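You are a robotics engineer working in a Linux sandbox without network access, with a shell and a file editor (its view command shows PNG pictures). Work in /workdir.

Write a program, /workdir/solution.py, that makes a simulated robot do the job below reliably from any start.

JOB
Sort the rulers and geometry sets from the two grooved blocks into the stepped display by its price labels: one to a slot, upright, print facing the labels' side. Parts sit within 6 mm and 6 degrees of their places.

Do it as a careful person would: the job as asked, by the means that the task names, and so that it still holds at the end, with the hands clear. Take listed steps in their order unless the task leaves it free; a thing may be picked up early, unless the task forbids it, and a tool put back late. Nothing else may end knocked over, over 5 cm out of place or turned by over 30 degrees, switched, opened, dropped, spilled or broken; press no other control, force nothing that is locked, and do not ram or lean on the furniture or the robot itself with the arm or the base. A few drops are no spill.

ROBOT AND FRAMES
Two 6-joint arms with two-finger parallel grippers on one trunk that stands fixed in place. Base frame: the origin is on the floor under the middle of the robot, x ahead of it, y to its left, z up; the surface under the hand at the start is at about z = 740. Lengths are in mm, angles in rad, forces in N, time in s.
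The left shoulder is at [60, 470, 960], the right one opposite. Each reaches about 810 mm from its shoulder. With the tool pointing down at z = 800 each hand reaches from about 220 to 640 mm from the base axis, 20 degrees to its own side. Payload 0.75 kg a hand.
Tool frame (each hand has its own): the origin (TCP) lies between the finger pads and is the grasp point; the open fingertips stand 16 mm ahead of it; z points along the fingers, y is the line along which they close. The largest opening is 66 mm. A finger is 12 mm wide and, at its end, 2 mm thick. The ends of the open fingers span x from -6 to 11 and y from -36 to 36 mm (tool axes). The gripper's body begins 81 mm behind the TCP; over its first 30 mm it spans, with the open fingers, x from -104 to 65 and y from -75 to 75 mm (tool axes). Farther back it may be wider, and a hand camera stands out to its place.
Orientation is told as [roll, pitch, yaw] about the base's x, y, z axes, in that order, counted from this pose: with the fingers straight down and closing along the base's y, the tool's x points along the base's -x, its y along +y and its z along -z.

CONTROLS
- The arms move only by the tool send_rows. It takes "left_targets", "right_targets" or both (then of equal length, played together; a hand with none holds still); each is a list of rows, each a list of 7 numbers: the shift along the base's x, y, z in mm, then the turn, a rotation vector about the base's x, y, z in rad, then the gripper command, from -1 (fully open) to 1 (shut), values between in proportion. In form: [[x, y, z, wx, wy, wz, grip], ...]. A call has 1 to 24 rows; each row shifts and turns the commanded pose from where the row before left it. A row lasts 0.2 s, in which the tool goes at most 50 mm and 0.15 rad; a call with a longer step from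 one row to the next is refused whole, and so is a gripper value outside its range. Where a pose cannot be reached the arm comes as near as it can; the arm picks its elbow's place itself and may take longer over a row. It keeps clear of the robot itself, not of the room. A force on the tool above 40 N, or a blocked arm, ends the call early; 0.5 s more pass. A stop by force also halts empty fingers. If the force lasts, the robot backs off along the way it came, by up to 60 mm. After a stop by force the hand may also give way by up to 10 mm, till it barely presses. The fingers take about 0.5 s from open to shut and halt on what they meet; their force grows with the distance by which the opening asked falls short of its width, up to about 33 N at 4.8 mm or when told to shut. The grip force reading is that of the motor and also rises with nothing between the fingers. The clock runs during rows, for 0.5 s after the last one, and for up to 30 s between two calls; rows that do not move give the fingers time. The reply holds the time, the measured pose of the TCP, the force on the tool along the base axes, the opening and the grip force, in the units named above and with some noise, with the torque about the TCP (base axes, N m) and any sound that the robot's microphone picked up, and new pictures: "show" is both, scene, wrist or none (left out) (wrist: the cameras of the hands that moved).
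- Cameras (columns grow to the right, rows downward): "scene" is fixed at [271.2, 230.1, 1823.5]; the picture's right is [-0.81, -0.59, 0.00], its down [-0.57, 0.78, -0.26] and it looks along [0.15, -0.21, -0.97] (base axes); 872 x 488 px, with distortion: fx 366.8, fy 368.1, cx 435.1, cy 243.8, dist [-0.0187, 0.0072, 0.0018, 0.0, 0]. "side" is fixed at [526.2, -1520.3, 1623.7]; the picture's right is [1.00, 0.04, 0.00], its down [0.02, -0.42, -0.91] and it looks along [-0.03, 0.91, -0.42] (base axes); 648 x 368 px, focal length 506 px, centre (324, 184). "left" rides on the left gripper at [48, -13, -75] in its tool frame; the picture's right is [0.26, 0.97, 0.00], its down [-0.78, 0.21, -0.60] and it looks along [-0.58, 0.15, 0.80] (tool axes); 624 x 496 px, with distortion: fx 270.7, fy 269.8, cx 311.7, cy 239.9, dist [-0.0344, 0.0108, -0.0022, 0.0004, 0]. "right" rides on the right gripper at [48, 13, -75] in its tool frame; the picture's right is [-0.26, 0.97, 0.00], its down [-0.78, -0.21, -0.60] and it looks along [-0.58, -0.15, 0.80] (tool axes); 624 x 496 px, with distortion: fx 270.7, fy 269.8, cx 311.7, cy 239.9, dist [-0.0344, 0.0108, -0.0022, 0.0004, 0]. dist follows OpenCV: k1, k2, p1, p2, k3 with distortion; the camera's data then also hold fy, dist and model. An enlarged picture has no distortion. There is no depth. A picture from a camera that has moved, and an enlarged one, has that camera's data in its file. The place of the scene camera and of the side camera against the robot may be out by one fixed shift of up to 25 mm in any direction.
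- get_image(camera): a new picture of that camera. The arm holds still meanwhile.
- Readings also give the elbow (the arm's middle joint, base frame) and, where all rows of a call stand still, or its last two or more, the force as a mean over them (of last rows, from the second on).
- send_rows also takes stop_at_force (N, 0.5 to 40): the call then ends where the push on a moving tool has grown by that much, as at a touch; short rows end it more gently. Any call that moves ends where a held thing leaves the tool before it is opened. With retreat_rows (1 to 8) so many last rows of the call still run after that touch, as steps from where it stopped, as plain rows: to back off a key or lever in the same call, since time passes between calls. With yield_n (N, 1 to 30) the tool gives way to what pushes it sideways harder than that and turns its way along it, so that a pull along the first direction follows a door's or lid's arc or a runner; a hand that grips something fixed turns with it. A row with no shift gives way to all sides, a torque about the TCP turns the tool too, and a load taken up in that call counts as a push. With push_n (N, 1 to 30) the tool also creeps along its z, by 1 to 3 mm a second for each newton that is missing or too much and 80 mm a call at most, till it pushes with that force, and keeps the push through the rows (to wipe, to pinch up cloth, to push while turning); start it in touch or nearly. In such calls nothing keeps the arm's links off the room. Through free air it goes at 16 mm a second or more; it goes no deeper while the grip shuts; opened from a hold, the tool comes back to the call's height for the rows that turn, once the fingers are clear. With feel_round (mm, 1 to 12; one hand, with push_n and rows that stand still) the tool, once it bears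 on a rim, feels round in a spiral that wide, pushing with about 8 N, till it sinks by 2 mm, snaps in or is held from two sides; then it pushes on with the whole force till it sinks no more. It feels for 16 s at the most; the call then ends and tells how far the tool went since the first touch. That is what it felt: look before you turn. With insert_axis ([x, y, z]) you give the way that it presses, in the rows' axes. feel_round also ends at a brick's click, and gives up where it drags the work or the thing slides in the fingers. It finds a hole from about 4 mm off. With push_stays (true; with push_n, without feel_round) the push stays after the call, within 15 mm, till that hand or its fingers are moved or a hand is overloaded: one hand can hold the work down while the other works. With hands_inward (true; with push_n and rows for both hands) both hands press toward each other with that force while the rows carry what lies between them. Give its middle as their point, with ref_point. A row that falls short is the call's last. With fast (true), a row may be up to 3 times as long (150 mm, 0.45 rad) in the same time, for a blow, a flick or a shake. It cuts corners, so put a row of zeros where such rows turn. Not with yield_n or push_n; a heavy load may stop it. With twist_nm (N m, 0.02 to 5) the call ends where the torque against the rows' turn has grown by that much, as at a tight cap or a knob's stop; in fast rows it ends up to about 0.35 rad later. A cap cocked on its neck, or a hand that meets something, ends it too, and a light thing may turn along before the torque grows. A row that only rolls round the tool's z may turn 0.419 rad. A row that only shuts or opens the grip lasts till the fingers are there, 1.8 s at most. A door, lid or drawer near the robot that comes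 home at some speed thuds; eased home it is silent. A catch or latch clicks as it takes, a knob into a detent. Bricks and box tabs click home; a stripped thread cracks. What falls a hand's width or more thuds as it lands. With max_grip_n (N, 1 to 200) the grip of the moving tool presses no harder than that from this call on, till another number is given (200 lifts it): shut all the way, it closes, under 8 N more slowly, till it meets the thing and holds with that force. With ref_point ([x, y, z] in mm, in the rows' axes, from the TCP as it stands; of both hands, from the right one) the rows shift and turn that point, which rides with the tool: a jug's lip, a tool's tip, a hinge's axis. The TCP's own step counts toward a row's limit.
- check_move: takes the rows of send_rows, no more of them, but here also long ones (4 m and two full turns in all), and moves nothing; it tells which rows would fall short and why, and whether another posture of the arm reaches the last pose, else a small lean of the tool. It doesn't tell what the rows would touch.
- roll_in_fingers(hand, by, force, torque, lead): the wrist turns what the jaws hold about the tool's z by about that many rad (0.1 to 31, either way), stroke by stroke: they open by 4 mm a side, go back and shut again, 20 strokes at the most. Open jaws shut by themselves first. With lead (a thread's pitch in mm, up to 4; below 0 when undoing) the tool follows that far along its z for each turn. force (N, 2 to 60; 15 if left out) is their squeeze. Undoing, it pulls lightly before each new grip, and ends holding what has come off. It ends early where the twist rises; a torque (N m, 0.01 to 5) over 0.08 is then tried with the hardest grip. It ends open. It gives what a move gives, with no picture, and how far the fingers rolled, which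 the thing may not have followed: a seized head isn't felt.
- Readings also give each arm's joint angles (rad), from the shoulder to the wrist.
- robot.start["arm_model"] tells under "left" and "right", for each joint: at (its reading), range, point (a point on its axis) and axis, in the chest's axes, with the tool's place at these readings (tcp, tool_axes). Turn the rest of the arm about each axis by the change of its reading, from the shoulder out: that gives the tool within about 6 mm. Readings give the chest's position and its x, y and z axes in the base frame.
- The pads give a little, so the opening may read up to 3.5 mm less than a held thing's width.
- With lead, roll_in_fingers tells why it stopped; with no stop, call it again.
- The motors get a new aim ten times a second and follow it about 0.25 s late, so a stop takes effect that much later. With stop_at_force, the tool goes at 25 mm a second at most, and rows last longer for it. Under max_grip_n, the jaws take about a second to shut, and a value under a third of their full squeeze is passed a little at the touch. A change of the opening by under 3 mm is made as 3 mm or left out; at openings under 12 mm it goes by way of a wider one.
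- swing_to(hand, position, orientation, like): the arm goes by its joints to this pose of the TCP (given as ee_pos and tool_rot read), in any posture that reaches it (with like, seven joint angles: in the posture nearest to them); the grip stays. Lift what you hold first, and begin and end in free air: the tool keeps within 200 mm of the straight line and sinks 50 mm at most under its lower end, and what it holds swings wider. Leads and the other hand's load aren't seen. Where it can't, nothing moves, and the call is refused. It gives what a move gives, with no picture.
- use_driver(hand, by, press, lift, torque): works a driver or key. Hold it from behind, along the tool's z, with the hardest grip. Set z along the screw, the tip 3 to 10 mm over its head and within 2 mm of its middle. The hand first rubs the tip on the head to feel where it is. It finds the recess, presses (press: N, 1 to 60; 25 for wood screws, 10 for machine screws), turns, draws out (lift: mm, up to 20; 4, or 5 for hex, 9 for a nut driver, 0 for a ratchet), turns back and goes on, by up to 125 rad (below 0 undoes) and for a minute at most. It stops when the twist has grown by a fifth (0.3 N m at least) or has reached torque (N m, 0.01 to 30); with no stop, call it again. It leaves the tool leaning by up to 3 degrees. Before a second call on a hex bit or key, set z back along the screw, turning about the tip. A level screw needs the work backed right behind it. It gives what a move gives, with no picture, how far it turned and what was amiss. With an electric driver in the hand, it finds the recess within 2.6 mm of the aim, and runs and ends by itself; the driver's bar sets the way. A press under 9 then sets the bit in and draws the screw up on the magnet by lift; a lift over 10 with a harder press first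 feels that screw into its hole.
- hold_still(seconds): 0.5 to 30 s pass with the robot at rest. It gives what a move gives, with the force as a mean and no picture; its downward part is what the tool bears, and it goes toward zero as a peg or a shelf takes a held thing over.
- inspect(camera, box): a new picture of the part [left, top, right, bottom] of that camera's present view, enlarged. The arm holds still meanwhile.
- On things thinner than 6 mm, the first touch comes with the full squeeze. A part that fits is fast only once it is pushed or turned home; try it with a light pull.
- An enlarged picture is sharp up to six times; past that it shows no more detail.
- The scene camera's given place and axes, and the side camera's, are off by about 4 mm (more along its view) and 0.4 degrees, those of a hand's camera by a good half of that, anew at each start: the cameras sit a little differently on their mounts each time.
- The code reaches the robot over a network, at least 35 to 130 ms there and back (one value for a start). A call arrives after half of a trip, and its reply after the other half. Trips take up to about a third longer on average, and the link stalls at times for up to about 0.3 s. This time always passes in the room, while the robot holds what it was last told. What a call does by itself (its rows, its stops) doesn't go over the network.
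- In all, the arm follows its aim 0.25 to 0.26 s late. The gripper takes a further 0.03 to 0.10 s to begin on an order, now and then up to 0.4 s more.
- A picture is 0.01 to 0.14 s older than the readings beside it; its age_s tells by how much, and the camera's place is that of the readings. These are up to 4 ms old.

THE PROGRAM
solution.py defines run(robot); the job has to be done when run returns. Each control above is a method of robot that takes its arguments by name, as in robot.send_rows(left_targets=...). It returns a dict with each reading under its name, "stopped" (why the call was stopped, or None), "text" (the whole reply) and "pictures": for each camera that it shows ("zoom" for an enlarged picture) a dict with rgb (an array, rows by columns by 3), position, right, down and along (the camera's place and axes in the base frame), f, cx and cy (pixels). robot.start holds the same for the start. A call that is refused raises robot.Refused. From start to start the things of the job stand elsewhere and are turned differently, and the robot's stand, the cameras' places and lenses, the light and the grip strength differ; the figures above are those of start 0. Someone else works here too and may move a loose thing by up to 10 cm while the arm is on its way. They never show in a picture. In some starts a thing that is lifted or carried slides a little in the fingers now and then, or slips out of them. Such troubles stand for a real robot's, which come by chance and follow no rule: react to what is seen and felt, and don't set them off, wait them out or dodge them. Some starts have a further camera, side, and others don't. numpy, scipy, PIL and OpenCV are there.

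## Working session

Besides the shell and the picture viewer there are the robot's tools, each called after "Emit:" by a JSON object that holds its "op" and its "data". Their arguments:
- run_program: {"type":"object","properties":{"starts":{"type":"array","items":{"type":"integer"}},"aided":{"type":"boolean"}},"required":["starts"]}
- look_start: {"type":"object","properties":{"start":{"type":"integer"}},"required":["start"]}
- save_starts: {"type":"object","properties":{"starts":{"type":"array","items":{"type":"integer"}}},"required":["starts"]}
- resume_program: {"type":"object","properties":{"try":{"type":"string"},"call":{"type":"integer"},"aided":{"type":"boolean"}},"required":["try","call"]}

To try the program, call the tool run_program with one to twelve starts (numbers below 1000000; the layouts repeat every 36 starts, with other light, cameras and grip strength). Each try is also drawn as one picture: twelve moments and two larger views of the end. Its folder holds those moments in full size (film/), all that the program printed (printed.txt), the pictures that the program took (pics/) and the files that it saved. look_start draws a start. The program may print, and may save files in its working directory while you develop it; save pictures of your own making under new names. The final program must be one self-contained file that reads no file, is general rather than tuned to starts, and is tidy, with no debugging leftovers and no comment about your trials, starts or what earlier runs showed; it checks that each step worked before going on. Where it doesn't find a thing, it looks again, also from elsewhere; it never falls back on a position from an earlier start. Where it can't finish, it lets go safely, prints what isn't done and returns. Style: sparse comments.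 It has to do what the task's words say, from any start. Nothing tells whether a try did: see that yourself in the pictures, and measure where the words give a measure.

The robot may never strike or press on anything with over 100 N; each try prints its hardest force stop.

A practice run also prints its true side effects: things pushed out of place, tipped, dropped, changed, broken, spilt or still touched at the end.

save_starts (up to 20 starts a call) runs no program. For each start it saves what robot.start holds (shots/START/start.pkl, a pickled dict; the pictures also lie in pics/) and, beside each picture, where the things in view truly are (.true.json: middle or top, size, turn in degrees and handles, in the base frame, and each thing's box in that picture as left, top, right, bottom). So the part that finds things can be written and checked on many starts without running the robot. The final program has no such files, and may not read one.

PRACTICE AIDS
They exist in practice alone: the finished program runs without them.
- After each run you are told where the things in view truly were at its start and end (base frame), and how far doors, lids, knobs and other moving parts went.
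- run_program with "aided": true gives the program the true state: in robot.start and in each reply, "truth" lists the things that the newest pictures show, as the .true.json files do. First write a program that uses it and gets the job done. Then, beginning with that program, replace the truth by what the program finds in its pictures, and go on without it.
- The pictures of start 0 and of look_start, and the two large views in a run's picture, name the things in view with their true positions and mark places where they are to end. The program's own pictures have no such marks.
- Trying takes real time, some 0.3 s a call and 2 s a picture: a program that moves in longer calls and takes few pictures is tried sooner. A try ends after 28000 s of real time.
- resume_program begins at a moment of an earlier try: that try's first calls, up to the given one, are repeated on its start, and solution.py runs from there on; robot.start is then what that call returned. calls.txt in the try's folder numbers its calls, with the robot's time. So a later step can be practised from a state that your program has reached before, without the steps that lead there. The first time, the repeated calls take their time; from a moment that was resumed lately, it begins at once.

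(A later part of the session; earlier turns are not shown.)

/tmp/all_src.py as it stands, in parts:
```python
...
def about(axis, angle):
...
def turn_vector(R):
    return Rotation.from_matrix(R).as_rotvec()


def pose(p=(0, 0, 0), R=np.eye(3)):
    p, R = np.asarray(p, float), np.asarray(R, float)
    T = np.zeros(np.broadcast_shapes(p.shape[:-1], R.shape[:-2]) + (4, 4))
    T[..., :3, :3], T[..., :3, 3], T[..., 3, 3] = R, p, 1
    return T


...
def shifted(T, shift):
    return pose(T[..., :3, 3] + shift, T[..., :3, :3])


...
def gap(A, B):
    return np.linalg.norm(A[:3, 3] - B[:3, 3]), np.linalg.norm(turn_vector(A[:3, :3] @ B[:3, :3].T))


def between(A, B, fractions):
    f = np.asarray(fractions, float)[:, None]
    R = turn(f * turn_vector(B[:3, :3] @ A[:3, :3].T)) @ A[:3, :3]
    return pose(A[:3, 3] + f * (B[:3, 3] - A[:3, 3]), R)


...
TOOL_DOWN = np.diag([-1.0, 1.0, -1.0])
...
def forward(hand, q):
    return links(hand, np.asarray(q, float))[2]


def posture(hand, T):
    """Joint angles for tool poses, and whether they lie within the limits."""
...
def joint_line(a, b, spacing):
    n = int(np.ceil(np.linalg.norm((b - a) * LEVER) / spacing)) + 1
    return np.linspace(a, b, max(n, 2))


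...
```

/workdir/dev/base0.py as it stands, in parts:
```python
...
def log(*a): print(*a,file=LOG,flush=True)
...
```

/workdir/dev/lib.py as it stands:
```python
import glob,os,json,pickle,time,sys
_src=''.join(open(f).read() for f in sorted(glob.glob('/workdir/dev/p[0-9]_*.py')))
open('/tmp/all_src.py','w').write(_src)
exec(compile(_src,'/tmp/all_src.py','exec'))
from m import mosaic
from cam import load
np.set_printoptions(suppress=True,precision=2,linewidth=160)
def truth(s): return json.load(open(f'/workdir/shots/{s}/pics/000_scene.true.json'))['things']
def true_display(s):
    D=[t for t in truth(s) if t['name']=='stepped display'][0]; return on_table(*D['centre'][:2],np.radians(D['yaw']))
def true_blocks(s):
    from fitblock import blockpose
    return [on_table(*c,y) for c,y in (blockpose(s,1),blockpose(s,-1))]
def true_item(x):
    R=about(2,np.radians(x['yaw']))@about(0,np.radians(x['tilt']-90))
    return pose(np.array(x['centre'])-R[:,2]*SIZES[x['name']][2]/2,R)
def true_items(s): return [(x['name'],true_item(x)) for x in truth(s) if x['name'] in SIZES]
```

View /workdir/start0/pics/000_scene.png

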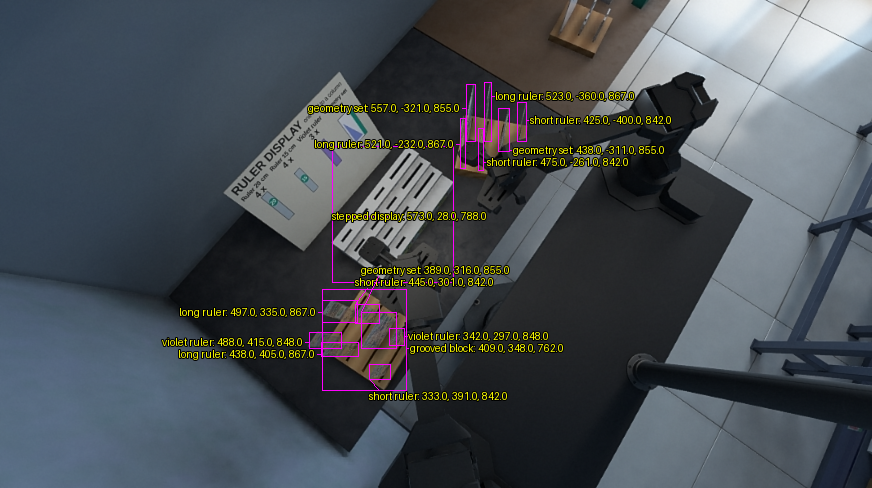

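View /workdir/start0/pics/000_side.png

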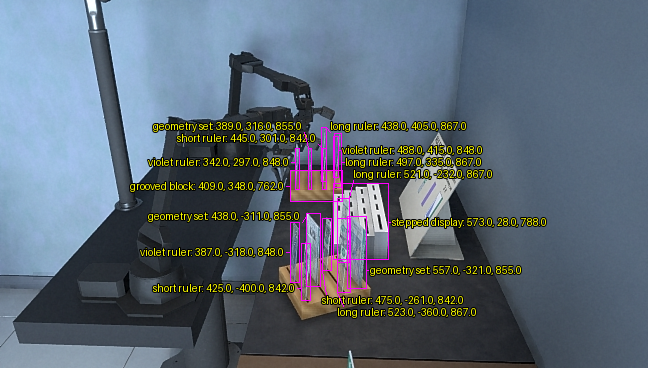

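```bash
cd /workdir; cat lay.py; python lay.py | head -40; cat dev/reach.py; ls runs/007_start10 runs/007_start10/pics runs/005_start0/pics; cat dev/m.py dev/cam.py
```

```text
import json,pickle
import numpy as np
for s in range(26):
    t=json.load(open(f'shots/{s}/pics/000_scene.true.json'))['things']
    it=[x for x in t if x['name'] in ('long ruler','short ruler','violet ruler','geometry set')]
    for side in (1,-1):
        g=[x for x in it if (x['centre'][1]-20)*side>0]
        yaw=np.radians(np.median([x['yaw'] if x['yaw']<0 else x['yaw']-180 for x in g]))
        c=np.mean([x['centre'][:2] for x in g],0)
        u=np.array([np.cos(yaw),np.sin(yaw)]); v=np.array([-u[1],u[0]])
        b=[x for x in t if x['name']=='grooved block' and (x['centre'][1]-20)*side>0]
        if b: c=np.array(b[0]['centre'][:2])
        print(s,side,'B' if b else '-',c.round(),round(np.degrees(yaw)),' '.join(f"{x['name'][0]}({(x['centre'][:2]-c)@u:.0f},{(x['centre'][:2]-c)@v:.0f},{'F' if x['yaw']<0 else 'B'},{x['tilt']})" for x in g))
0 1 B [409. 348.] -85 l(21,87,F,85) s(50,32,F,85) v(-60,85,F,85) l(-54,34,B,95) s(-49,-72,F,85) v(45,-71,B,95) g(30,-23,F,88)
0 -1 - [ 475. -315.] -65 l(-56,77,F,85) s(-49,23,F,85) l(61,24,F,85) s(56,-81,B,95) v(-34,-81,F,85) g(40,72,F,88) g(-19,-32,B,92)
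1 1 - [588. 430.] -63 l(23,76,F,85) s(53,21,F,85) v(-57,75,F,85) l(-52,24,B,95) s(-47,-82,F,85) v(47,-81,B,95) g(33,-33,F,88)
1 -1 B [ 554. -297.] -99 l(-61,86,F,85) s(-55,33,F,85) l(55,34,F,85) s(50,-72,B,95) v(-40,-71,F,85) g(35,81,F,88) g(-25,-22,B,92)
2 1 - [576. 374.] -118 l(23,75,F,85) s(53,22,F,85) v(-57,75,F,85) l(-51,24,B,95) s(-48,-82,F,85) v(47,-82,B,95) g(32,-33,F,88)
2 -1 B [ 505. -324.] -92 l(-62,86,F,85) s(-55,32,F,85) l(55,33,F,85) s(50,-72,B,95) v(-41,-71,F,85) g(34,81,F,88) g(-25,-23,B,92)
3 1 - [504. 481.] -87 l(23,75,F,85) s(53,22,F,85) v(-57,75,F,85) l(-52,24,B,95) s(-47,-82,F,85) v(48,-82,B,95) g(32,-32,F,88)
3 -1 - [ 593. -254.] -113 l(-55,77,F,85) s(-49,23,F,85) l(61,24,F,85) s(55,-82,B,95) v(-34,-82,F,85) g(40,72,F,88) g(-19,-32,B,92)
4 1 B [478. 277.] -68 l(20,86,F,85) s(50,33,F,85) v(-61,85,F,85) l(-55,34,B,95) s(-50,-71,F,85) v(45,-71,B,95) g(30,-22,F,88)
4 -1 - [ 559. -282.] -100 l(-56,76,F,85) s(-50,22,F,85) l(61,25,F,85) s(56,-82,B,95) v(-33,-81,F,85) g(40,72,F,88) g(-19,-32,B,92)
5 1 - [418. 442.] -82 l(23,76,F,85) s(53,22,F,85) v(-57,74,F,85) l(-53,24,B,95) s(-47,-82,F,85) v(48,-82,B,95) g(32,-32,F,88)
5 -1 B [ 457. -288.] -120 l(-60,86,F,85) s(-54,32,F,85) l(56,33,F,85) s(50,-73,B,95) v(-40,-71,F,85) g(35,81,F,88) g(-25,-23,B,92)
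6 1 - [594. 406.] -55 l(23,76,F,85) s(53,22,F,85) v(-57,75,F,85) l(-52,24,B,95) s(-47,-82,F,85) v(47,-81,B,95) g(33,-32,F,88)
6 -1 B [ 540. -245.] -69 l(-63,85,F,85) s(-55,32,F,85) l(55,34,F,85) s(51,-72,B,95) v(-39,-72,F,85) g(33,81,F,88) g(-25,-23,B,92)
7 1 - [413. 381.] -95 l(23,76,F,85) s(52,22,F,85) v(-58,74,F,85) l(-52,24,B,95) s(-47,-82,F,85) v(48,-81,B,95) g(33,-32,F,88)
7 -1 - [ 534. -263.] -85 l(-56,76,F,85) s(-49,23,F,85) l(61,24,F,85) s(56,-82,B,95) v(-33,-81,F,85) g(40,72,F,88) g(-19,-32,B,92)
8 1 - [487. 371.] -94 l(23,76,F,85) s(53,22,F,85) v(-57,74,F,85) l(-52,24,B,95) s(-47,-82,F,85) v(48,-82,B,95) g(33,-33,F,88)
8 -1 - [ 571. -280.] -120 l(-56,76,F,85) s(-48,23,F,85) l(61,25,F,85) s(57,-82,B,95) v(-34,-81,F,85) g(40,72,F,88) g(-19,-32,B,92)
9 1 - [413. 404.] -102 l(23,76,F,85) s(53,22,F,85) v(-56,74,F,85) l(-52,24,B,95) s(-48,-82,F,85) v(47,-82,B,95) g(33,-32,F,88)
9 -1 - [ 535. -271.] -89 l(-56,76,F,85) s(-49,22,F,85) l(61,24,F,85) s(57,-82,B,95) v(-33,-81,F,85) g(40,72,F,88) g(-18,-32,B,92)
10 1 B [375. 386.] -88 l(20,86,F,85) s(50,32,F,85) v(-60,85,F,85) l(-55,35,B,95) s(-50,-71,F,85) v(46,-71,B,95) g(30,-22,F,88)
10 -1 - [ 423. -289.] -111 l(-55,77,F,85) s(-49,23,F,85) l(61,24,F,85) s(56,-82,B,95) v(-34,-81,F,85) g(41,72,F,88) g(-19,-32,B,92)
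11 1 - [427. 432.] -105 l(22,76,F,85) s(53,23,F,85) v(-57,74,F,85) l(-52,23,B,95) s(-46,-83,F,85) v(48,-81,B,95) g(33,-32,F,88)
11 -1 - [ 485. -291.] -74 l(-56,76,F,85) s(-49,23,F,85) l(62,24,F,85) s(56,-82,B,95) v(-34,-82,F,85) g(40,72,F,88) g(-19,-32,B,92)
12 1 - [495. 403.] -55 l(24,76,F,85) s(53,22,F,85) v(-57,75,F,85) l(-52,24,B,95) s(-48,-82,F,85) v(47,-82,B,95) g(33,-33,F,88)
12 -1 B [ 381. -174.] -102 l(-61,86,F,85) s(-55,32,F,85) l(55,33,F,85) s(50,-72,B,95) v(-40,-72,F,85) g(35,81,F,88) g(-25,-23,B,92)
13 1 - [443. 478.] -118 l(23,76,F,85) s(52,22,F,85) v(-58,74,F,85) l(-53,23,B,95) s(-46,-82,F,85) v(49,-81,B,95) g(33,-32,F,88)
13 -1 B [ 448. -244.] -116 l(-61,87,F,85) s(-55,32,F,85) l(56,34,F,85) s(50,-72,B,95) v(-40,-71,F,85) g(35,82,F,88) g(-25,-22,B,92)
14 1 - [480. 400.] -100 l(23,76,F,85) s(53,22,F,85) v(-57,74,F,85) l(-52,24,B,95) s(-48,-82,F,85) v(48,-82,B,95) g(33,-33,F,88)
14 -1 - [ 543. -266.] -95 l(-56,77,F,85) s(-49,22,F,85) l(61,24,F,85) s(56,-82,B,95) v(-34,-81,F,85) g(40,72,F,88) g(-19,-32,B,92)
15 1 - [514. 377.] -61 l(23,76,F,85) s(53,22,F,85) v(-57,74,F,85) l(-52,25,B,95) s(-47,-82,F,85) v(48,-81,B,95) g(33,-33,F,88)
15 -1 B [ 483. -314.] -90 l(-62,86,F,85) s(-55,32,F,85) l(55,34,F,85) s(50,-72,B,95) v(-40,-71,F,85) g(34,82,F,88) g(-25,-22,B,92)
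16 1 B [512. 428.] -47 l(20,86,F,85) s(51,32,F,85) v(-60,85,F,85) l(-54,34,B,95) s(-49,-72,F,85) v(46,-71,B,95) g(30,-22,F,88)
16 -1 - [ 595. -291.] -118 l(-56,76,F,85) s(-49,22,F,85) l(61,24,F,85) s(57,-81,B,95) v(-34,-81,F,85) g(40,72,F,88) g(-19,-33,B,92)
17 1 B [443. 279.] -93 l(21,86,F,85) s(50,32,F,85) v(-60,85,F,85) l(-55,34,B,95) s(-50,-72,F,85) v(45,-72,B,95) g(30,-22,F,88)
17 -1 - [ 415. -260.] -91 l(-55,76,F,85) s(-49,22,F,85) l(61,24,F,85) s(55,-82,B,95) v(-35,-81,F,85) g(41,72,F,88) g(-19,-32,B,92)
18 1 - [465. 341.] -83 l(24,76,F,85) s(53,22,F,85) v(-57,74,F,85) l(-52,24,B,95) s(-47,-82,F,85) v(48,-82,B,95) g(32,-32,F,88)
18 -1 - [ 474. -286.] -73 l(-56,77,F,85) s(-49,22,F,85) l(62,24,F,85) s(56,-82,B,95) v(-34,-81,F,85) g(41,71,F,88) g(-19,-32,B,92)
19 1 - [550. 422.] -94 l(23,76,F,85) s(53,22,F,85) v(-57,74,F,85) l(-52,24,B,95) s(-47,-81,F,85) v(47,-82,B,95) g(33,-33,F,88)
19 -1 - [ 553. -289.] -76 l(-56,76,F,85) s(-49,22,F,85) l(61,25,F,85) s(57,-81,B,95) v(-34,-81,F,85) g(40,72,F,88) g(-18,-33,B,92)
import json,numpy as np
SH={'L':np.array([60,470.]),'R':np.array([60,-470.])}
W=dict(l=38,s=36,v=40,g=94)
def face(h,c,u,w): return min(np.linalg.norm(c+s*u*(200+w/2-6)-SH[h]) for s in (1,-1))
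def edge(h,c,u): 
    n=np.array([-u[1],u[0]]); return min(np.linalg.norm(c+s*n*205-SH[h]) for s in (1,-1))
def top(h,c,z): return np.hypot(np.linalg.norm(c-SH[h]),z+200-960)
for s in range(26):
    t=json.load(open(f'/workdir/shots/{s}/pics/000_scene.true.json'))['things']
    D=[x for x in t if x['name']=='stepped display'][0]; a=np.radians(D['yaw']); u=np.array([np.cos(a),np.sin(a)]); v=np.array([-u[1],u[0]])
    out=[]; only={'L':'','R':''}
    for k,cu in zip('lsvg',(-140,-64,12,116)):
        for r in range(4):
            if r==0 and k in 'vg': continue
            c=D['centre'][:2]+u*cu+v*(-63+42*r)
            f={h:face(h,c,u,W[k]) for h in 'LR'}; e={h:edge(h,c,u) if k!='g' else 999 for h in 'LR'}
            if min(f.values())>590: out.append(f"{k}{r}:f{min(f.values()):.0f}/e{min(e.values()):.0f}")
            for h in 'LR':
                if f[h]<=590: only[h]+=k
    o2=[]
    for x in t:
        if x['name'][0] in 'lvg' and 'block' not in x['name'] or x['name']=='short ruler':
            a=np.radians(x['yaw']); u=np.array([np.cos(a),np.sin(a)]); c=np.array(x['centre'][:2]); k=x['name'][0]
            f=min(face(h,c,u,W[k]) for h in 'LR'); e=min(edge(h,c,u) for h in 'LR')
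            if f>590: o2.append(f"{k}:f{f:.0f}/e{e:.0f}")
    print(s,D['centre'][:2],D['yaw'],'L',only['L'],'R',only['R'],'| hard slots',*out,'| hard picks',*o2)
runs/005_start0/pics:
000_left.json
000_left.png
000_right.json
000_right.png
000_scene.json
000_scene.png
000_side.json
000_side.png
008_scene.json
008_scene.png
009_zoom.json
009_zoom.png
010_zoom.json
010_zoom.png
011_zoom.json
011_zoom.png
013_left.json
013_left.png
015_left.json
015_left.png
016_zoom.json
016_zoom.png
020_right.json
020_right.png
022_right.json
022_right.png
023_zoom.json
023_zoom.png

runs/007_start10:
calls.txt
film
film.png
log.txt
pics
printed.txt
solution.py

runs/007_start10/pics:
000_left.json
000_left.png
000_right.json
000_right.png
000_scene.json
000_scene.png
000_side.json
000_side.png
016_right.json
016_right.png
021_right.json
021_right.png
024_right.json
024_right.png
026_right.json
026_right.png
027_scene.json
027_scene.png
030_scene.json
030_scene.png
031_right.json
031_right.png
032_zoom.json
032_zoom.png
034_scene.json
034_scene.png
035_right.json
035_right.png
036_zoom.json
036_zoom.png
038_left.json
038_left.png
039_zoom.json
039_zoom.png
042_scene.json
042_scene.png
043_zoom.json
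043_zoom.png
048_scene.json
048_scene.png
049_right.json
049_right.png
050_zoom.json
050_zoom.png
052_left.json
052_left.png
053_zoom.json
053_zoom.png
054_zoom.json
054_zoom.png
058_scene.json
058_scene.png
059_zoom.json
059_zoom.png
import sys,cv2,numpy as np
def mosaic(ims,cols,out='/workdir/v/a.png',scale=1):
    ims=[cv2.imread(i) if isinstance(i,str) else i for i in ims]
    if scale!=1: ims=[cv2.resize(i,None,fx=scale,fy=scale,interpolation=cv2.INTER_AREA if scale<1 else cv2.INTER_CUBIC) for i in ims]
    ims=[i if i.ndim==3 else np.dstack([i]*3) for i in ims]
    h=max(i.shape[0] for i in ims); w=max(i.shape[1] for i in ims)
    rows=(len(ims)+cols-1)//cols
    M=np.zeros((rows*h,cols*w,3),np.uint8)
    for k,i in enumerate(ims): M[k//cols*h:k//cols*h+i.shape[0],k%cols*w:k%cols*w+i.shape[1]]=i
    cv2.imwrite(out,M)
if __name__=='__main__':
    mosaic(sys.argv[3:],int(sys.argv[1]),scale=float(sys.argv[2]))
import json,cv2,numpy as np
def load(path):
    p=json.load(open(path+'.json'))
    for k in ('position','right','down','along'): p[k]=np.array(p[k])
    p['rgb']=cv2.imread(path+'.png')[:,:,::-1].copy()
    return p
def proj(p,X):
    d=np.asarray(X,float)-p['position']; z=d@p['along']; x=d@p['right']/z; y=d@p['down']/z
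    if 'dist' in p:
        k1,k2,p1,p2,k3=p['dist']; r=x*x+y*y; g=1+k1*r+k2*r*r+k3*r**3
        x,y=x*g+2*p1*x*y+p2*(r+2*x*x),y*g+p1*(r+2*y*y)+2*p2*x*y
    return np.stack([p['f']*x+p['cx'],p.get('fy',p['f'])*y+p['cy']],-1)
def ray(p,uv):
    uv=np.asarray(uv,float)
    x=(uv[...,0]-p['cx'])/p['f']; y=(uv[...,1]-p['cy'])/p['f']
    return p['along']+x[...,None]*p['right']+y[...,None]*p['down']
def onz(p,uv,z):
    r=ray(p,uv); return p['position']+r*((z-p['position'][2])/r[...,2])[...,None]
```

```bash
cd /workdir; P=runs/007_start10/pics; python dev/m.py 3 1 $P/031_right.png $P/032_zoom.png $P/035_right.png $P/036_zoom.png $P/038_left.png $P/039_zoom.png; cp v/a.png v/b.png; P=runs/005_start0/pics; python dev/m.py 3 1 $P/013_left.png $P/015_left.png $P/016_zoom.png $P/020_right.png $P/022_right.png $P/023_zoom.png; cat runs/007_start10/log.txt | cut -c1-220 | head -60
```

```text
left cmd [ 384.8  224.6 1100. ] err [ 0.6 -1.   2.1] [-0.4 -0.5  0. ] fk [ 0.  -0.5 -0.2] [ 0.01  0.13 -0.11] F [-11.0, 8.8, -7.7] op 66.0 None [0.649, 0.185, 0.0, 1.192, 0.0, 1.765, 0.646]
left cmd [ 300.   262.3 1100. ] err [ 4.1 -3.6 -1.4] [ 0.5  0.5 -0.1] fk [ 0.5 -0.1  0. ] [-0.03 -0.06  0.02] F [10.6, -7.3, 7.1] op 66.0 None [0.714, -0.101, 0.0, 1.559, -0.002, 1.705, 0.712]
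left cmd [ 120.  200. 1080.] err [ 4.5 -3.   3.4] [0.4 0.5 0.6] fk [-0.3 -0.2  0. ] [ 0.01  0.03 -0.03] F [3.3, -10.6, 7.3] op 66.0 None [1.335, -0.253, 0.0, 1.765, 0.007, 1.639, 0.445]
right cmd [ 278.3  -81.4 1100. ] err [-0.5 -1.2  2.3] [ 0.4 -0.1 -0. ] fk [0.  0.3 0.1] [0.01 0.02 0.03] F [-9.5, -17.1, -11.1] op 66.0 None [1.058, 0.339, 0.0, 0.965, 0.002, 1.843, 1.058]
right cmd [ 300.  -190.7 1100. ] err [ 0.6  4.9 -4.4] [-0.7  0.9  0. ] fk [-0.1  0.1 -0.6] [-0.03  0.17  0.07] F [11.4, 12.8, 8.2] op 66.0 None [0.867, 0.073, 0.0, 1.365, 0.003, 1.737, 0.866]
right cmd [ 120. -200. 1080.] err [ 3.7 -0.3  2.6] [-0.5  0.8 -0.5] fk [0.1 0.1 0.4] [0.01 0.04 0.05] F [3.4, 12.2, 6.4] op 66.0 None [1.33, -0.262, 0.0, 1.775, 0.012, 1.641, 0.438]
right cmd [ 300. -250. 1100.] err [-5.3 -0.3  4.9] [ 0.9 -0.4  0.7] fk [ 0.5 -0.   0. ] [-0.06  0.05 -0.07] F [-9.2, -8.0, -8.6] op 66.0 None [0.747, -0.127, 0.0, 1.566, 0.007, 1.688, 0.737]
right cmd [ 529.5 -270.6 1044.3] err [-1.8 -1.6  2.3] [ 0.5  1.7 -0.3] fk [-0.1  0.4 -0.3] [-0.04  0.07  0.1 ] F [-24.5, -8.5, -10.3] op 42.9 None [0.37, 0.714, 0.0, 0.527, 0.086, 1.99, -0.799]
right cmd [ 527.4 -269.8 1019.4] err [  0.9  -1.8 -17. ] [-0.1  3.7 -0.1] fk [-0.1  0.1  0.1] [-0.12  0.01  0.16] F [29.3, 11.9, 6.8] op 42.9 None [0.37, 0.689, 0.0, 0.726, 0.082, 1.852, -0.817]
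right cmd [ 526.8 -268.3 1033. ] err [  1.5  -3.  -17.3] [ 0.2  3.8 -0.1] fk [ 0.1  0.2 -0.5] [-0.02  0.03  0.03] F [17.9, 7.3, 3.2] op 42.9 None [0.375, 0.646, 0.0, 0.756, 0.07, 1.817, -0.815]
right cmd [ 526.1 -267.1 1036. ] err [  1.6  -2.2 -18.3] [-0.1  3.8 -0.1] fk [ 0.7 -0.4 -0.5] [-0.09  0.02  0.01] F [7.3, 2.4, -3.2] op 42.9 None [0.382, 0.641, 0.0, 0.757, 0.058, 1.812, -0.81]
right cmd [ 525.9 -267.5 1037.4] err [  1.8  -1.7 -19.4] [-0.3  3.9 -0.1] fk [0.4 0.  0.2] [-0.05 -0.05  0.1 ] F [12.1, 5.3, -0.9] op 42.9 None [0.384, 0.639, 0.0, 0.757, 0.056, 1.812, -0.81]
right cmd [ 523.6 -268.3  972.6] err [ -2.   -4.6 -11.7] [ 0.   2.9 -0. ] fk [ 0.2  0.6 -0.7] [-0.04  0.01  0.24] F [20.7, 9.5, 4.2] op 42.9 None [0.374, 0.627, 0.0, 0.976, 0.077, 1.651, -0.831]
right cmd [ 525.2 -264.6  982. ] err [ -2.5  -5.1 -20.4] [ 0.1  4.2 -0.1] fk [ 0.  -0.  -0.2] [-0.1   0.03  0.1 ] F [10.9, 4.7, -2.5] op 42.9 None [0.38, 0.62, 0.0, 0.983, 0.072, 1.634, -0.824]
right cmd [ 526.  -263.5  990.8] err [ -1.3  -4.5 -20.2] [-0.2  4.2 -0.1] fk [ 0.4  0.  -0.3] [ 0.03  0.03 -0.  ] F [11.7, 3.7, -3.3] op 42.9 None [0.387, 0.611, 0.0, 0.967, 0.058, 1.635, -0.815]
right cmd [ 525.1 -263.8  992.3] err [  0.2  -3.6 -17.7] [-0.2  3.9 -0.1] fk [ 0.   0.2 -0.4] [-0.   -0.02  0.09] F [17.0, 6.3, 0.4] op 42.9 None [0.389, 0.602, 0.0, 0.969, 0.056, 1.63, -0.815]
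right cmd [ 525.1 -263.8  992.3] err [ -1.   -2.5 -16.2] [-0.2  3.7  0.2] fk [ 0.6 -0.1 -0.7] [-0.03  0.02 -0.02] F [22.3, 8.3, 3.1] op 1.7 None [0.391, 0.599, 0.0, 0.97, 0.056, 1.63, -0.815]
right cmd [ 530.  -265.7 1052.1] err [ 0.5 -0.3  1.4] [0.6 1.5 0.2] fk [ 0.6 -0.2  0.1] [ 0.08 -0.03  0.03] F [-26.8, -11.1, -12.7] op 1.7 None [0.387, 0.658, 0.0, 0.6, 0.058, 1.899, -0.805]
right cmd [ 490.  -265.7 1102.1] err [  6.9  -0.5 -16.4] [-0.3  3.4 -0.1] fk [ 0.5  0.5 -0.3] [-0.   -0.01  0.07] F [7.4, 1.9, -2.5] op 1.7 None [0.415, 0.564, 0.0, 0.656, 0.058, 1.972, -0.768]
swing right 2.77 1.3 [  4.4   3.3 -17. ] [-0.01  0.05  0.   -0.01  0.    0.01 -0.  ] time_s: 26.7|left_ee_pos: [122.1, 197.5, 1083.0]|left_tool_rot: [-0.005, 0.007, -0.897]|left_force: [2.2, -4.3, 0.9]|left_wrist_torque:
swing right 2.61 1.2 [-1.9  0.  -6.2] [ 0.    0.    0.    0.01  0.   -0.   -0.01] time_s: 27.9|left_ee_pos: [122.1, 197.5, 1083.0]|left_tool_rot: [-0.005, 0.007, -0.897]|left_force: [0.3, -4.9, 0.2]|left_wrist_torque: [0
swing left 3.21 26.0 [ 1.9  2.7 -2.8] [-0.    0.01  0.   -0.    0.01  0.01 -0.  ] time_s: 30.5|left_ee_pos: [242.3, -11.3, 995.8]|left_tool_rot: [1.199, 0.382, -2.147]|left_force: [0.1, 1.8, 3.9]|left_wrist_torque: [-0.0
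swing right 3.4 5.7 [-0.2  0.4 -7. ] [ 0.    0.01  0.    0.    0.    0.   -0.01] time_s: 33.6|left_ee_pos: [241.9, -12.2, 994.5]|left_tool_rot: [1.198, 0.385, -2.154]|left_force: [-1.0, 0.3, 3.9]|left_wrist_torque: [0.02
right cmd [ 458.   -48.6 1052. ] err [-35.5 -37.   -1.9] [-0.6  0.6  3.4] fk [ 0.2  0.4 -0.6] [ 0.01 -0.01  0.  ] F [-5.6, -5.9, -0.1] op 1.7 None [0.815, 0.834, 0.0, 0.281, 0.0, 2.042, 2.449]
right cmd [ 486.4  -19.  1053.5] err [-62.9 -65.4  -1.7] [-0.8  0.7  6.1] fk [ 0.3  0.4 -0.6] [0.05 0.02 0.  ] F [0.5, 0.3, 3.2] op 1.7 None [0.815, 0.859, 0.0, 0.225, 0.0, 2.063, 2.449]
right cmd [ 514.1    9.7 1053.7] err [-90.2 -93.7  -6.3] [-1.3  1.3  8.8] fk [0.2 0.4 0. ] [ 0.09 -0.03  0.  ] F [0.9, 0.1, 1.0] op 1.7 None [0.815, 0.874, 0.0, 0.209, 0.0, 2.072, 2.449]
right cmd [ 541.3   38.  1057.4] err [-116.9 -121.6  -12.5] [-1.9  1.9 11.2] fk [ 0.4  0.6 -0.4] [ 0.07 -0.09  0.12] F [-0.6, 0.1, 1.0] op 1.7 None [0.815, 0.876, 0.0, 0.216, 0.0, 2.066, 2.452]
swing left 1.57 8.0 [ -0.9  -1.2 -15.5] [ 0.01  0.04  0.   -0.01  0.01  0.01 -0.01] time_s: 38.5|left_ee_pos: [288.6, 71.0, 962.5]|left_tool_rot: [1.134, 0.115, -2.112]|left_force: [1.1, -12.9, -4.6]|left_wrist_torque: [
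right cmd [ 400. -110. 1090.] err [-114.5 -120.7  -13.3] [-2.2  2.2 10.9] fk [ 0.4  0.3 -0.1] [-0.04  0.    0.01] F [10.8, 9.1, 6.3] op 1.7 None [0.815, -0.084, 0.0, 1.614, 0.0, 1.637, 2.459]
swing right 6.43 3.1 [  1.8   1.9 -19.7] [-0.    0.04  0.   -0.    0.02  0.01 -0.  ] time_s: 43.7|left_ee_pos: [288.7, 72.1, 962.7]|left_tool_rot: [1.133, 0.115, -2.112]|left_force: [1.2, -10.7, -5.6]|left_wrist_torque: 
```

View /workdir/v/b.png

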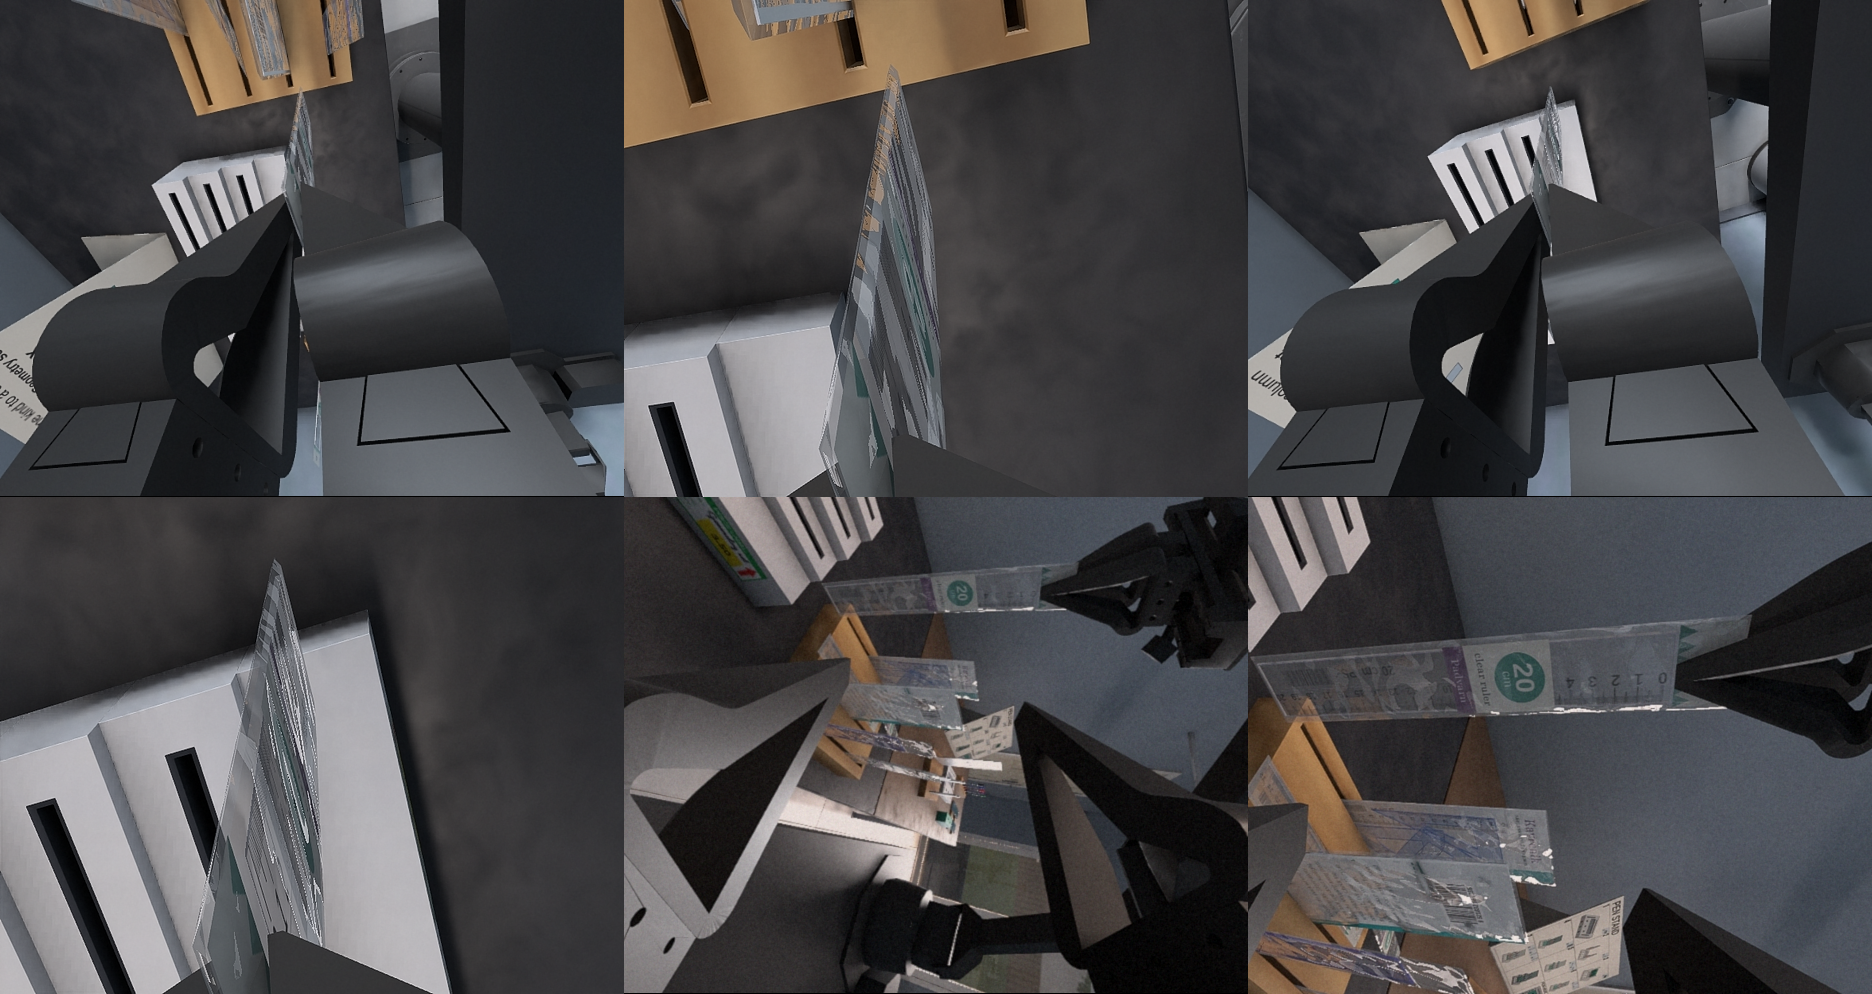

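View /workdir/v/a.png

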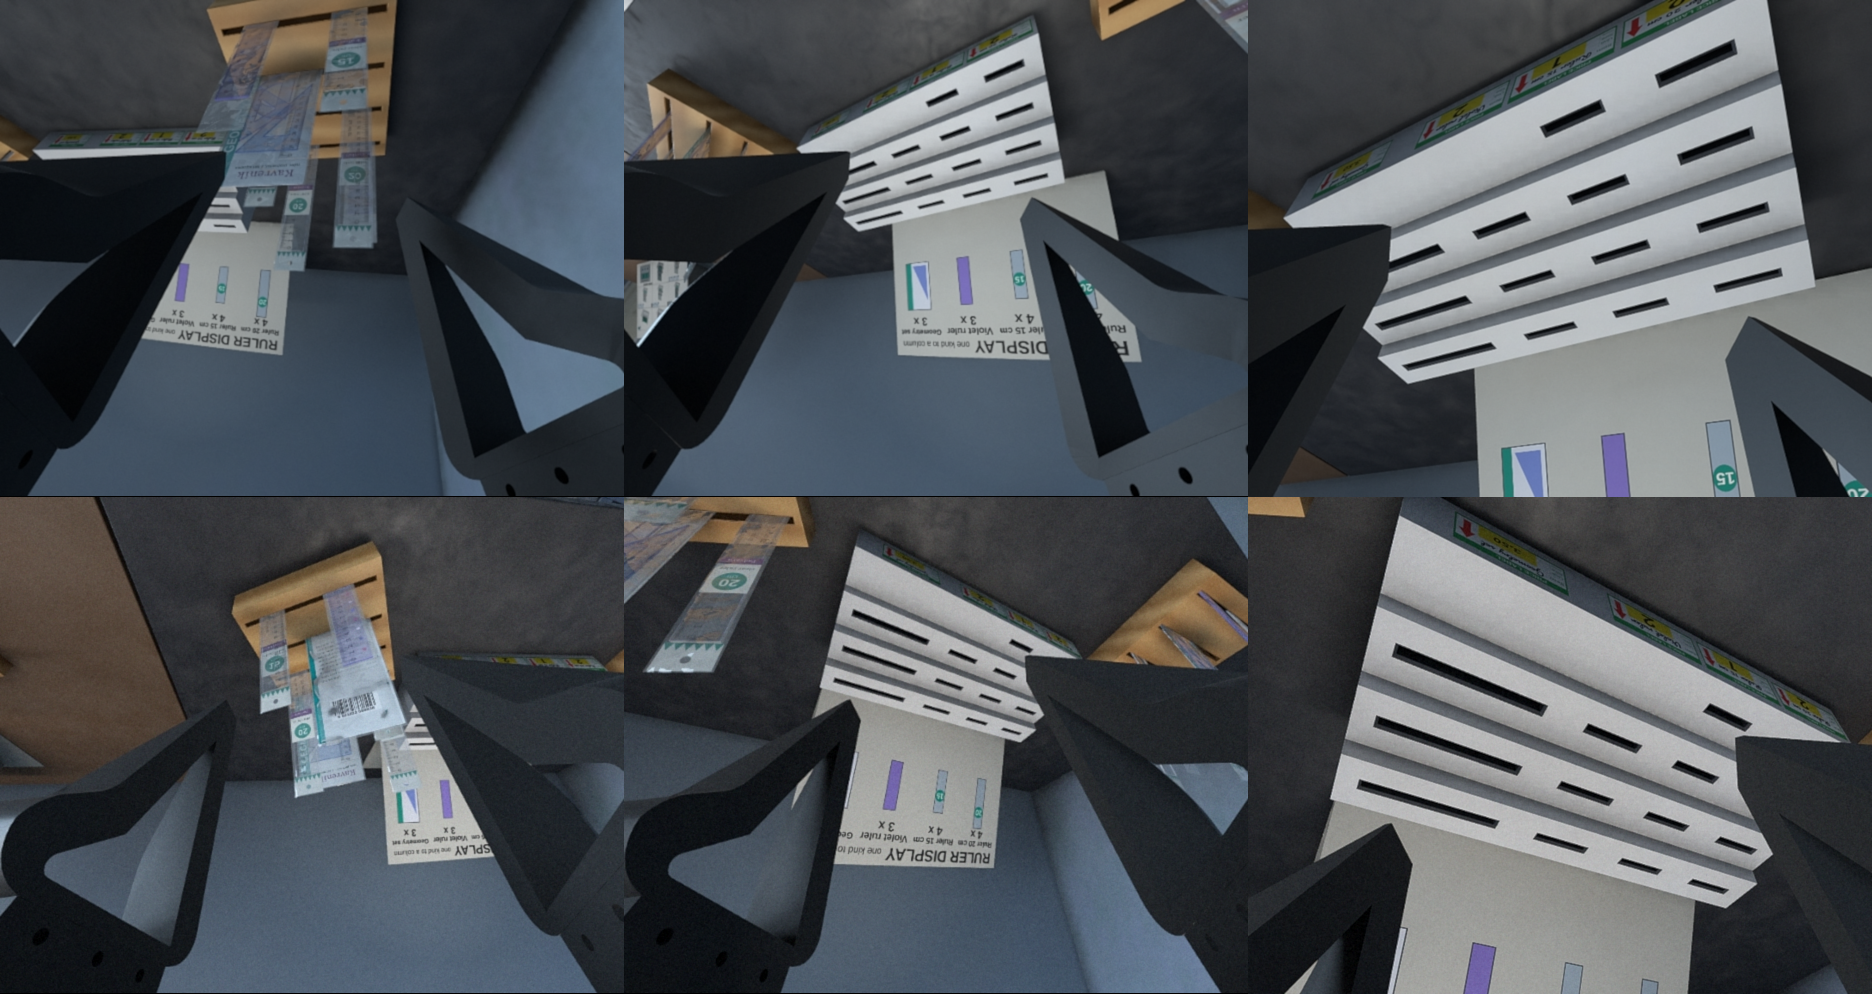

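```bash
cd /workdir; cat > dev/p3_motion.py <<'EOF'
# ---------------------------------------------------------------- moving an arm


class Trouble(Exception):
    """A step did not work."""


class Arm:
    def __init__(self, robot, hand):
        self.robot, self.hand, self.grip = robot, hand, -1.0
        self.read(robot.start)
        self.aim = self.reading

    def read(self, reply):
        rot = Rotation.from_euler('xyz', reply[self.hand + '_tool_rot']).as_matrix()
        self.reading = pose(reply[self.hand + '_ee_pos'], rot @ TOOL_DOWN)
        self.q = posture(self.hand, self.reading)[0]
        self.opening = reply[self.hand + '_opening']
        self.force = np.array(reply[self.hand + '_force'])

    def send(self, aims, **options):
        rows = []
        for T in aims:
            rows.append([*(T[:3, 3] - self.aim[:3, 3]), *turn_vector(T[:3, :3] @ self.aim[:3, :3].T), self.grip])
            self.aim = T
        for k in range(0, len(rows), 24):
            reply = self.robot.send_rows(**{self.hand + '_targets': np.array(rows[k:k + 24]).tolist()}, **options)
            self.read(reply)
        return reply
EOF
cat > solution.py <<'EOF'
import sys; sys.path.insert(0,'/workdir/dev')
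from lib import *
def line(a,T):
    d,r=gap(a.aim,T); n=int(max(d/35,r/.1))+1
    return a.send(between(a.aim,T,np.arange(1,n+1)/n))
def run(robot):
    L,R=Arm(robot,'left'),Arm(robot,'right'); log=[]
    for a in (L,R):
        line(a,shifted(a.aim,[0,0,1110-a.aim[2,3]]))
    line(L,pose([120,250,1080],about(2,-.9)@TOOL_DOWN))
    a=R
    def rec(tag,r): log.append((tag,r['time_s'],posture(a.hand,a.aim)[0],a.q.copy(),a.force.copy(),r[a.hand+'_joint angles'])); pickle.dump(log,open('log.pkl','wb'))
    for k,q in enumerate(([.6,.0,1.5,0.1,1.5,.5],[.55,.6,.9,1.1,1.0,.3])):
        q=np.array(q); print(forward('right',q)[:3,3])
        qa=posture(a.hand,a.aim)[0]
        rec('go',a.send(forward(a.hand,joint_line(qa,q,35)[1:])))
        for i in range(3): r=robot.hold_still(seconds=2); a.read(r); rec('hold',r)
        for s,n in ((1,8),(-1,16),(1,8)):
            for i in range(n):
                q=q+s*.006; rec('step',a.send([forward(a.hand,q)]))
        for s,n in ((-1,10),):
            for i in range(n):
                q=q+s*.0015; rec('fine',a.send([forward(a.hand,q)]))
        for i in range(4): r=robot.hold_still(seconds=(1,2,5,20)[i]); a.read(r); rec('hold',r)
    print(r['text'])
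    print(robot.check_move(right_targets=[[0,0,20,0,0,0,-1]]))
    print(robot.check_move(right_targets=[[0,0,20,0,0,0,-1],[-300,400,0,0,0,0,-1],[-100,100,0,0,0,0,-1]])['text'])
EOF
```

```text
(no output)
```

Emit:
{"op": "run_program", "data": {"starts": [10], "aided": true}}

```text
start 10: the program ran to its end; ended at 150 s after 105 calls; force stops 0; side effects: none; picture: runs/008_start10/film.png
truly, at the start (base frame, mm): stepped display middle [493.0, 64.0, 788.0], turned -97.0 degrees; long ruler middle [515.0, -265.0, 867.0], turned -111.0 degrees; short ruler middle [462.0, -252.0, 842.0], turned -111.0 degrees; long ruler middle [424.0, -355.0, 867.0], turned -111.0 degrees; short ruler middle [327.0, -312.0, 842.0], turned 69.0 degrees; violet ruler middle [360.0, -228.0, 848.0], turned -111.0 degrees; geometry set middle [476.0, -353.0, 855.0], turned -111.0 degrees; long ruler middle [462.0, 369.0, 867.0], turned -88.0 degrees; short ruler middle [409.0, 337.0, 842.0], turned -88.0 degrees; violet ruler middle [458.0, 449.0, 848.0], turned -88.0 degrees; geometry set middle [400.0, -260.0, 855.0], turned 69.0 degrees; long ruler middle [408.0, 442.0, 867.0], turned 92.0 degrees; short ruler middle [302.0, 433.0, 842.0], turned -88.0 degrees; violet ruler middle [306.0, 338.0, 848.0], turned 92.0 degrees; geometry set middle [354.0, 355.0, 855.0], turned -88.0 degrees; grooved block middle [375.0, 386.0, 762.0], turned -88.0 degrees
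truly, at the end (base frame, mm): stepped display middle [493.0, 64.0, 788.0], turned -97.0 degrees; long ruler middle [515.0, -265.0, 867.0], turned -111.0 degrees; short ruler middle [462.0, -252.0, 842.0], turned -111.0 degrees; long ruler middle [424.0, -355.0, 867.0], turned -111.0 degrees; short ruler middle [327.0, -312.0, 842.0], turned 69.0 degrees; violet ruler middle [360.0, -228.0, 848.0], turned -111.0 degrees; geometry set middle [476.0, -353.0, 855.0], turned -111.0 degrees; long ruler middle [462.0, 369.0, 867.0], turned -88.0 degrees; short ruler middle [409.0, 337.0, 842.0], turned -88.0 degrees; violet ruler middle [458.0, 449.0, 848.0], turned -88.0 degrees; geometry set middle [400.0, -260.0, 855.0], turned 69.0 degrees; long ruler middle [408.0, 442.0, 867.0], turned 92.0 degrees; short ruler middle [302.0, 433.0, 842.0], turned -88.0 degrees; violet ruler middle [306.0, 338.0, 848.0], turned 92.0 degrees; geometry set middle [354.0, 355.0, 855.0], turned -88.0 degrees; shelf plan middle [776.0, 173.0, 879.0], turned -101.0 degrees
ach', 'every row is in reach': '', 'truth': [{'name': 'stepped display', 'centre': [493.0, 64.0, 788.0], 'size': [360.0, 168.0, 97.0], 'yaw': -97.0, 'tilt': 0, 'foot_top_z': [740.0, 837.0]}, {'name': 'long ruler', 'centre': [515.0, -265.0, 867.0], 'size': [38.0, 236.0, 3.0], 'yaw': -111.0, 'tilt': 85, 'foot_top_z': [749.0, 984.0]}, {'name': 'short ruler', 'centre': [462.0, -252.0, 842.0], 'size': [36.0, 186.0, 3.0], 'yaw': -111.0, 'tilt': 85, 'foot_top_z': [749.0, 935.0]}, {'name': 'long ruler', 'centre': [424.0, -355.0, 867.0], 'size': [38.0, 236.0, 3.0], 'yaw': -111.0, 'tilt': 85, 'foot_top_z': [749.0, 984.0]}, {'name': 'short ruler', 'centre': [327.0, -312.0, 842.0], 'size': [36.0, 186.0, 3.0], 'yaw': 69.0, 'tilt': 95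, 'foot_top_z': [749.0, 935.0]}, {'name': 'violet ruler', 'centre': [360.0, -228.0, 848.0], 'size': [40.0, 198.0, 3.0], 'yaw': -111.0, 'tilt': 85, 'foot_top_z': [749.0, 947.0]}, {'name': 'geometry set', 'centre': [476.0, -353.0, 855.0], 'size': [94.0, 212.0, 4.0], 'yaw': -111.0, 'tilt': 88, 'foot_top_z': [749.0, 961.0]}, {'name': 'long ruler', 'centre': [462.0, 369.0, 867.0], 'size': [38.0, 236.0, 3.0], 'yaw': -88.0, 'tilt': 85, 'foot_top_z': [749.0, 984.0]}, {'name': 'short ruler', 'centre': [409.0, 337.0, 842.0], 'size': [36.0, 186.0, 3.0], 'yaw': -88.0, 'tilt': 85, 'foot_top_z': [749.0, 935.0]}, {'name': 'violet ruler', 'centre': [458.0, 449.0, 848.0], 'size': [40.0, 198.0, 3.0], 'yaw': -88.0, 'tilt': 85, 'foot_top_z': [749.0, 947.0]}, {'name': 'geometry set', 'centre': [400.0, -260.0, 855.0], 'size': [94.0, 212.0, 4.0], 'yaw': 69.0, 'tilt': 92, 'foot_top_z': [749.0, 961.0]}, {'name': 'long ruler', 'centre': [408.0, 442.0, 867.0], 'size': [38.0, 236.0, 3.0], 'yaw': 92.0, 'tilt': 95, 'foot_top_z': [749.0, 984.0]}, {'name': 'short ruler', 'centre': [302.0, 433.0, 842.0], 'size': [36.0, 186.0, 3.0], 'yaw': -88.0, 'tilt': 85, 'foot_top_z': [749.0, 935.0]}, {'name': 'violet ruler', 'centre': [306.0, 338.0, 848.0], 'size': [40.0, 198.0, 3.0], 'yaw': 92.0, 'tilt': 95, 'foot_top_z': [749.0, 947.0]}, {'name': 'geometry set', 'centre': [354.0, 355.0, 855.0], 'size': [94.0, 212.0, 4.0], 'yaw': -88.0, 'tilt': 88, 'foot_top_z': [749.0, 961.0]}, {'name': 'shelf plan', 'centre': [776.0, 173.0, 879.0], 'size': [420.0, 170.0, 277.0], 'yaw': -101.0, 'tilt': 0, 'foot_top_z': [740.0, 1017.0]}], 'pictures': {}}
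right hand would fall short: row 2, 3 (row 2: the arm is stretched; short by 246.0 mm and 0.0 rad; no clear posture reaches the last pose from here)
```

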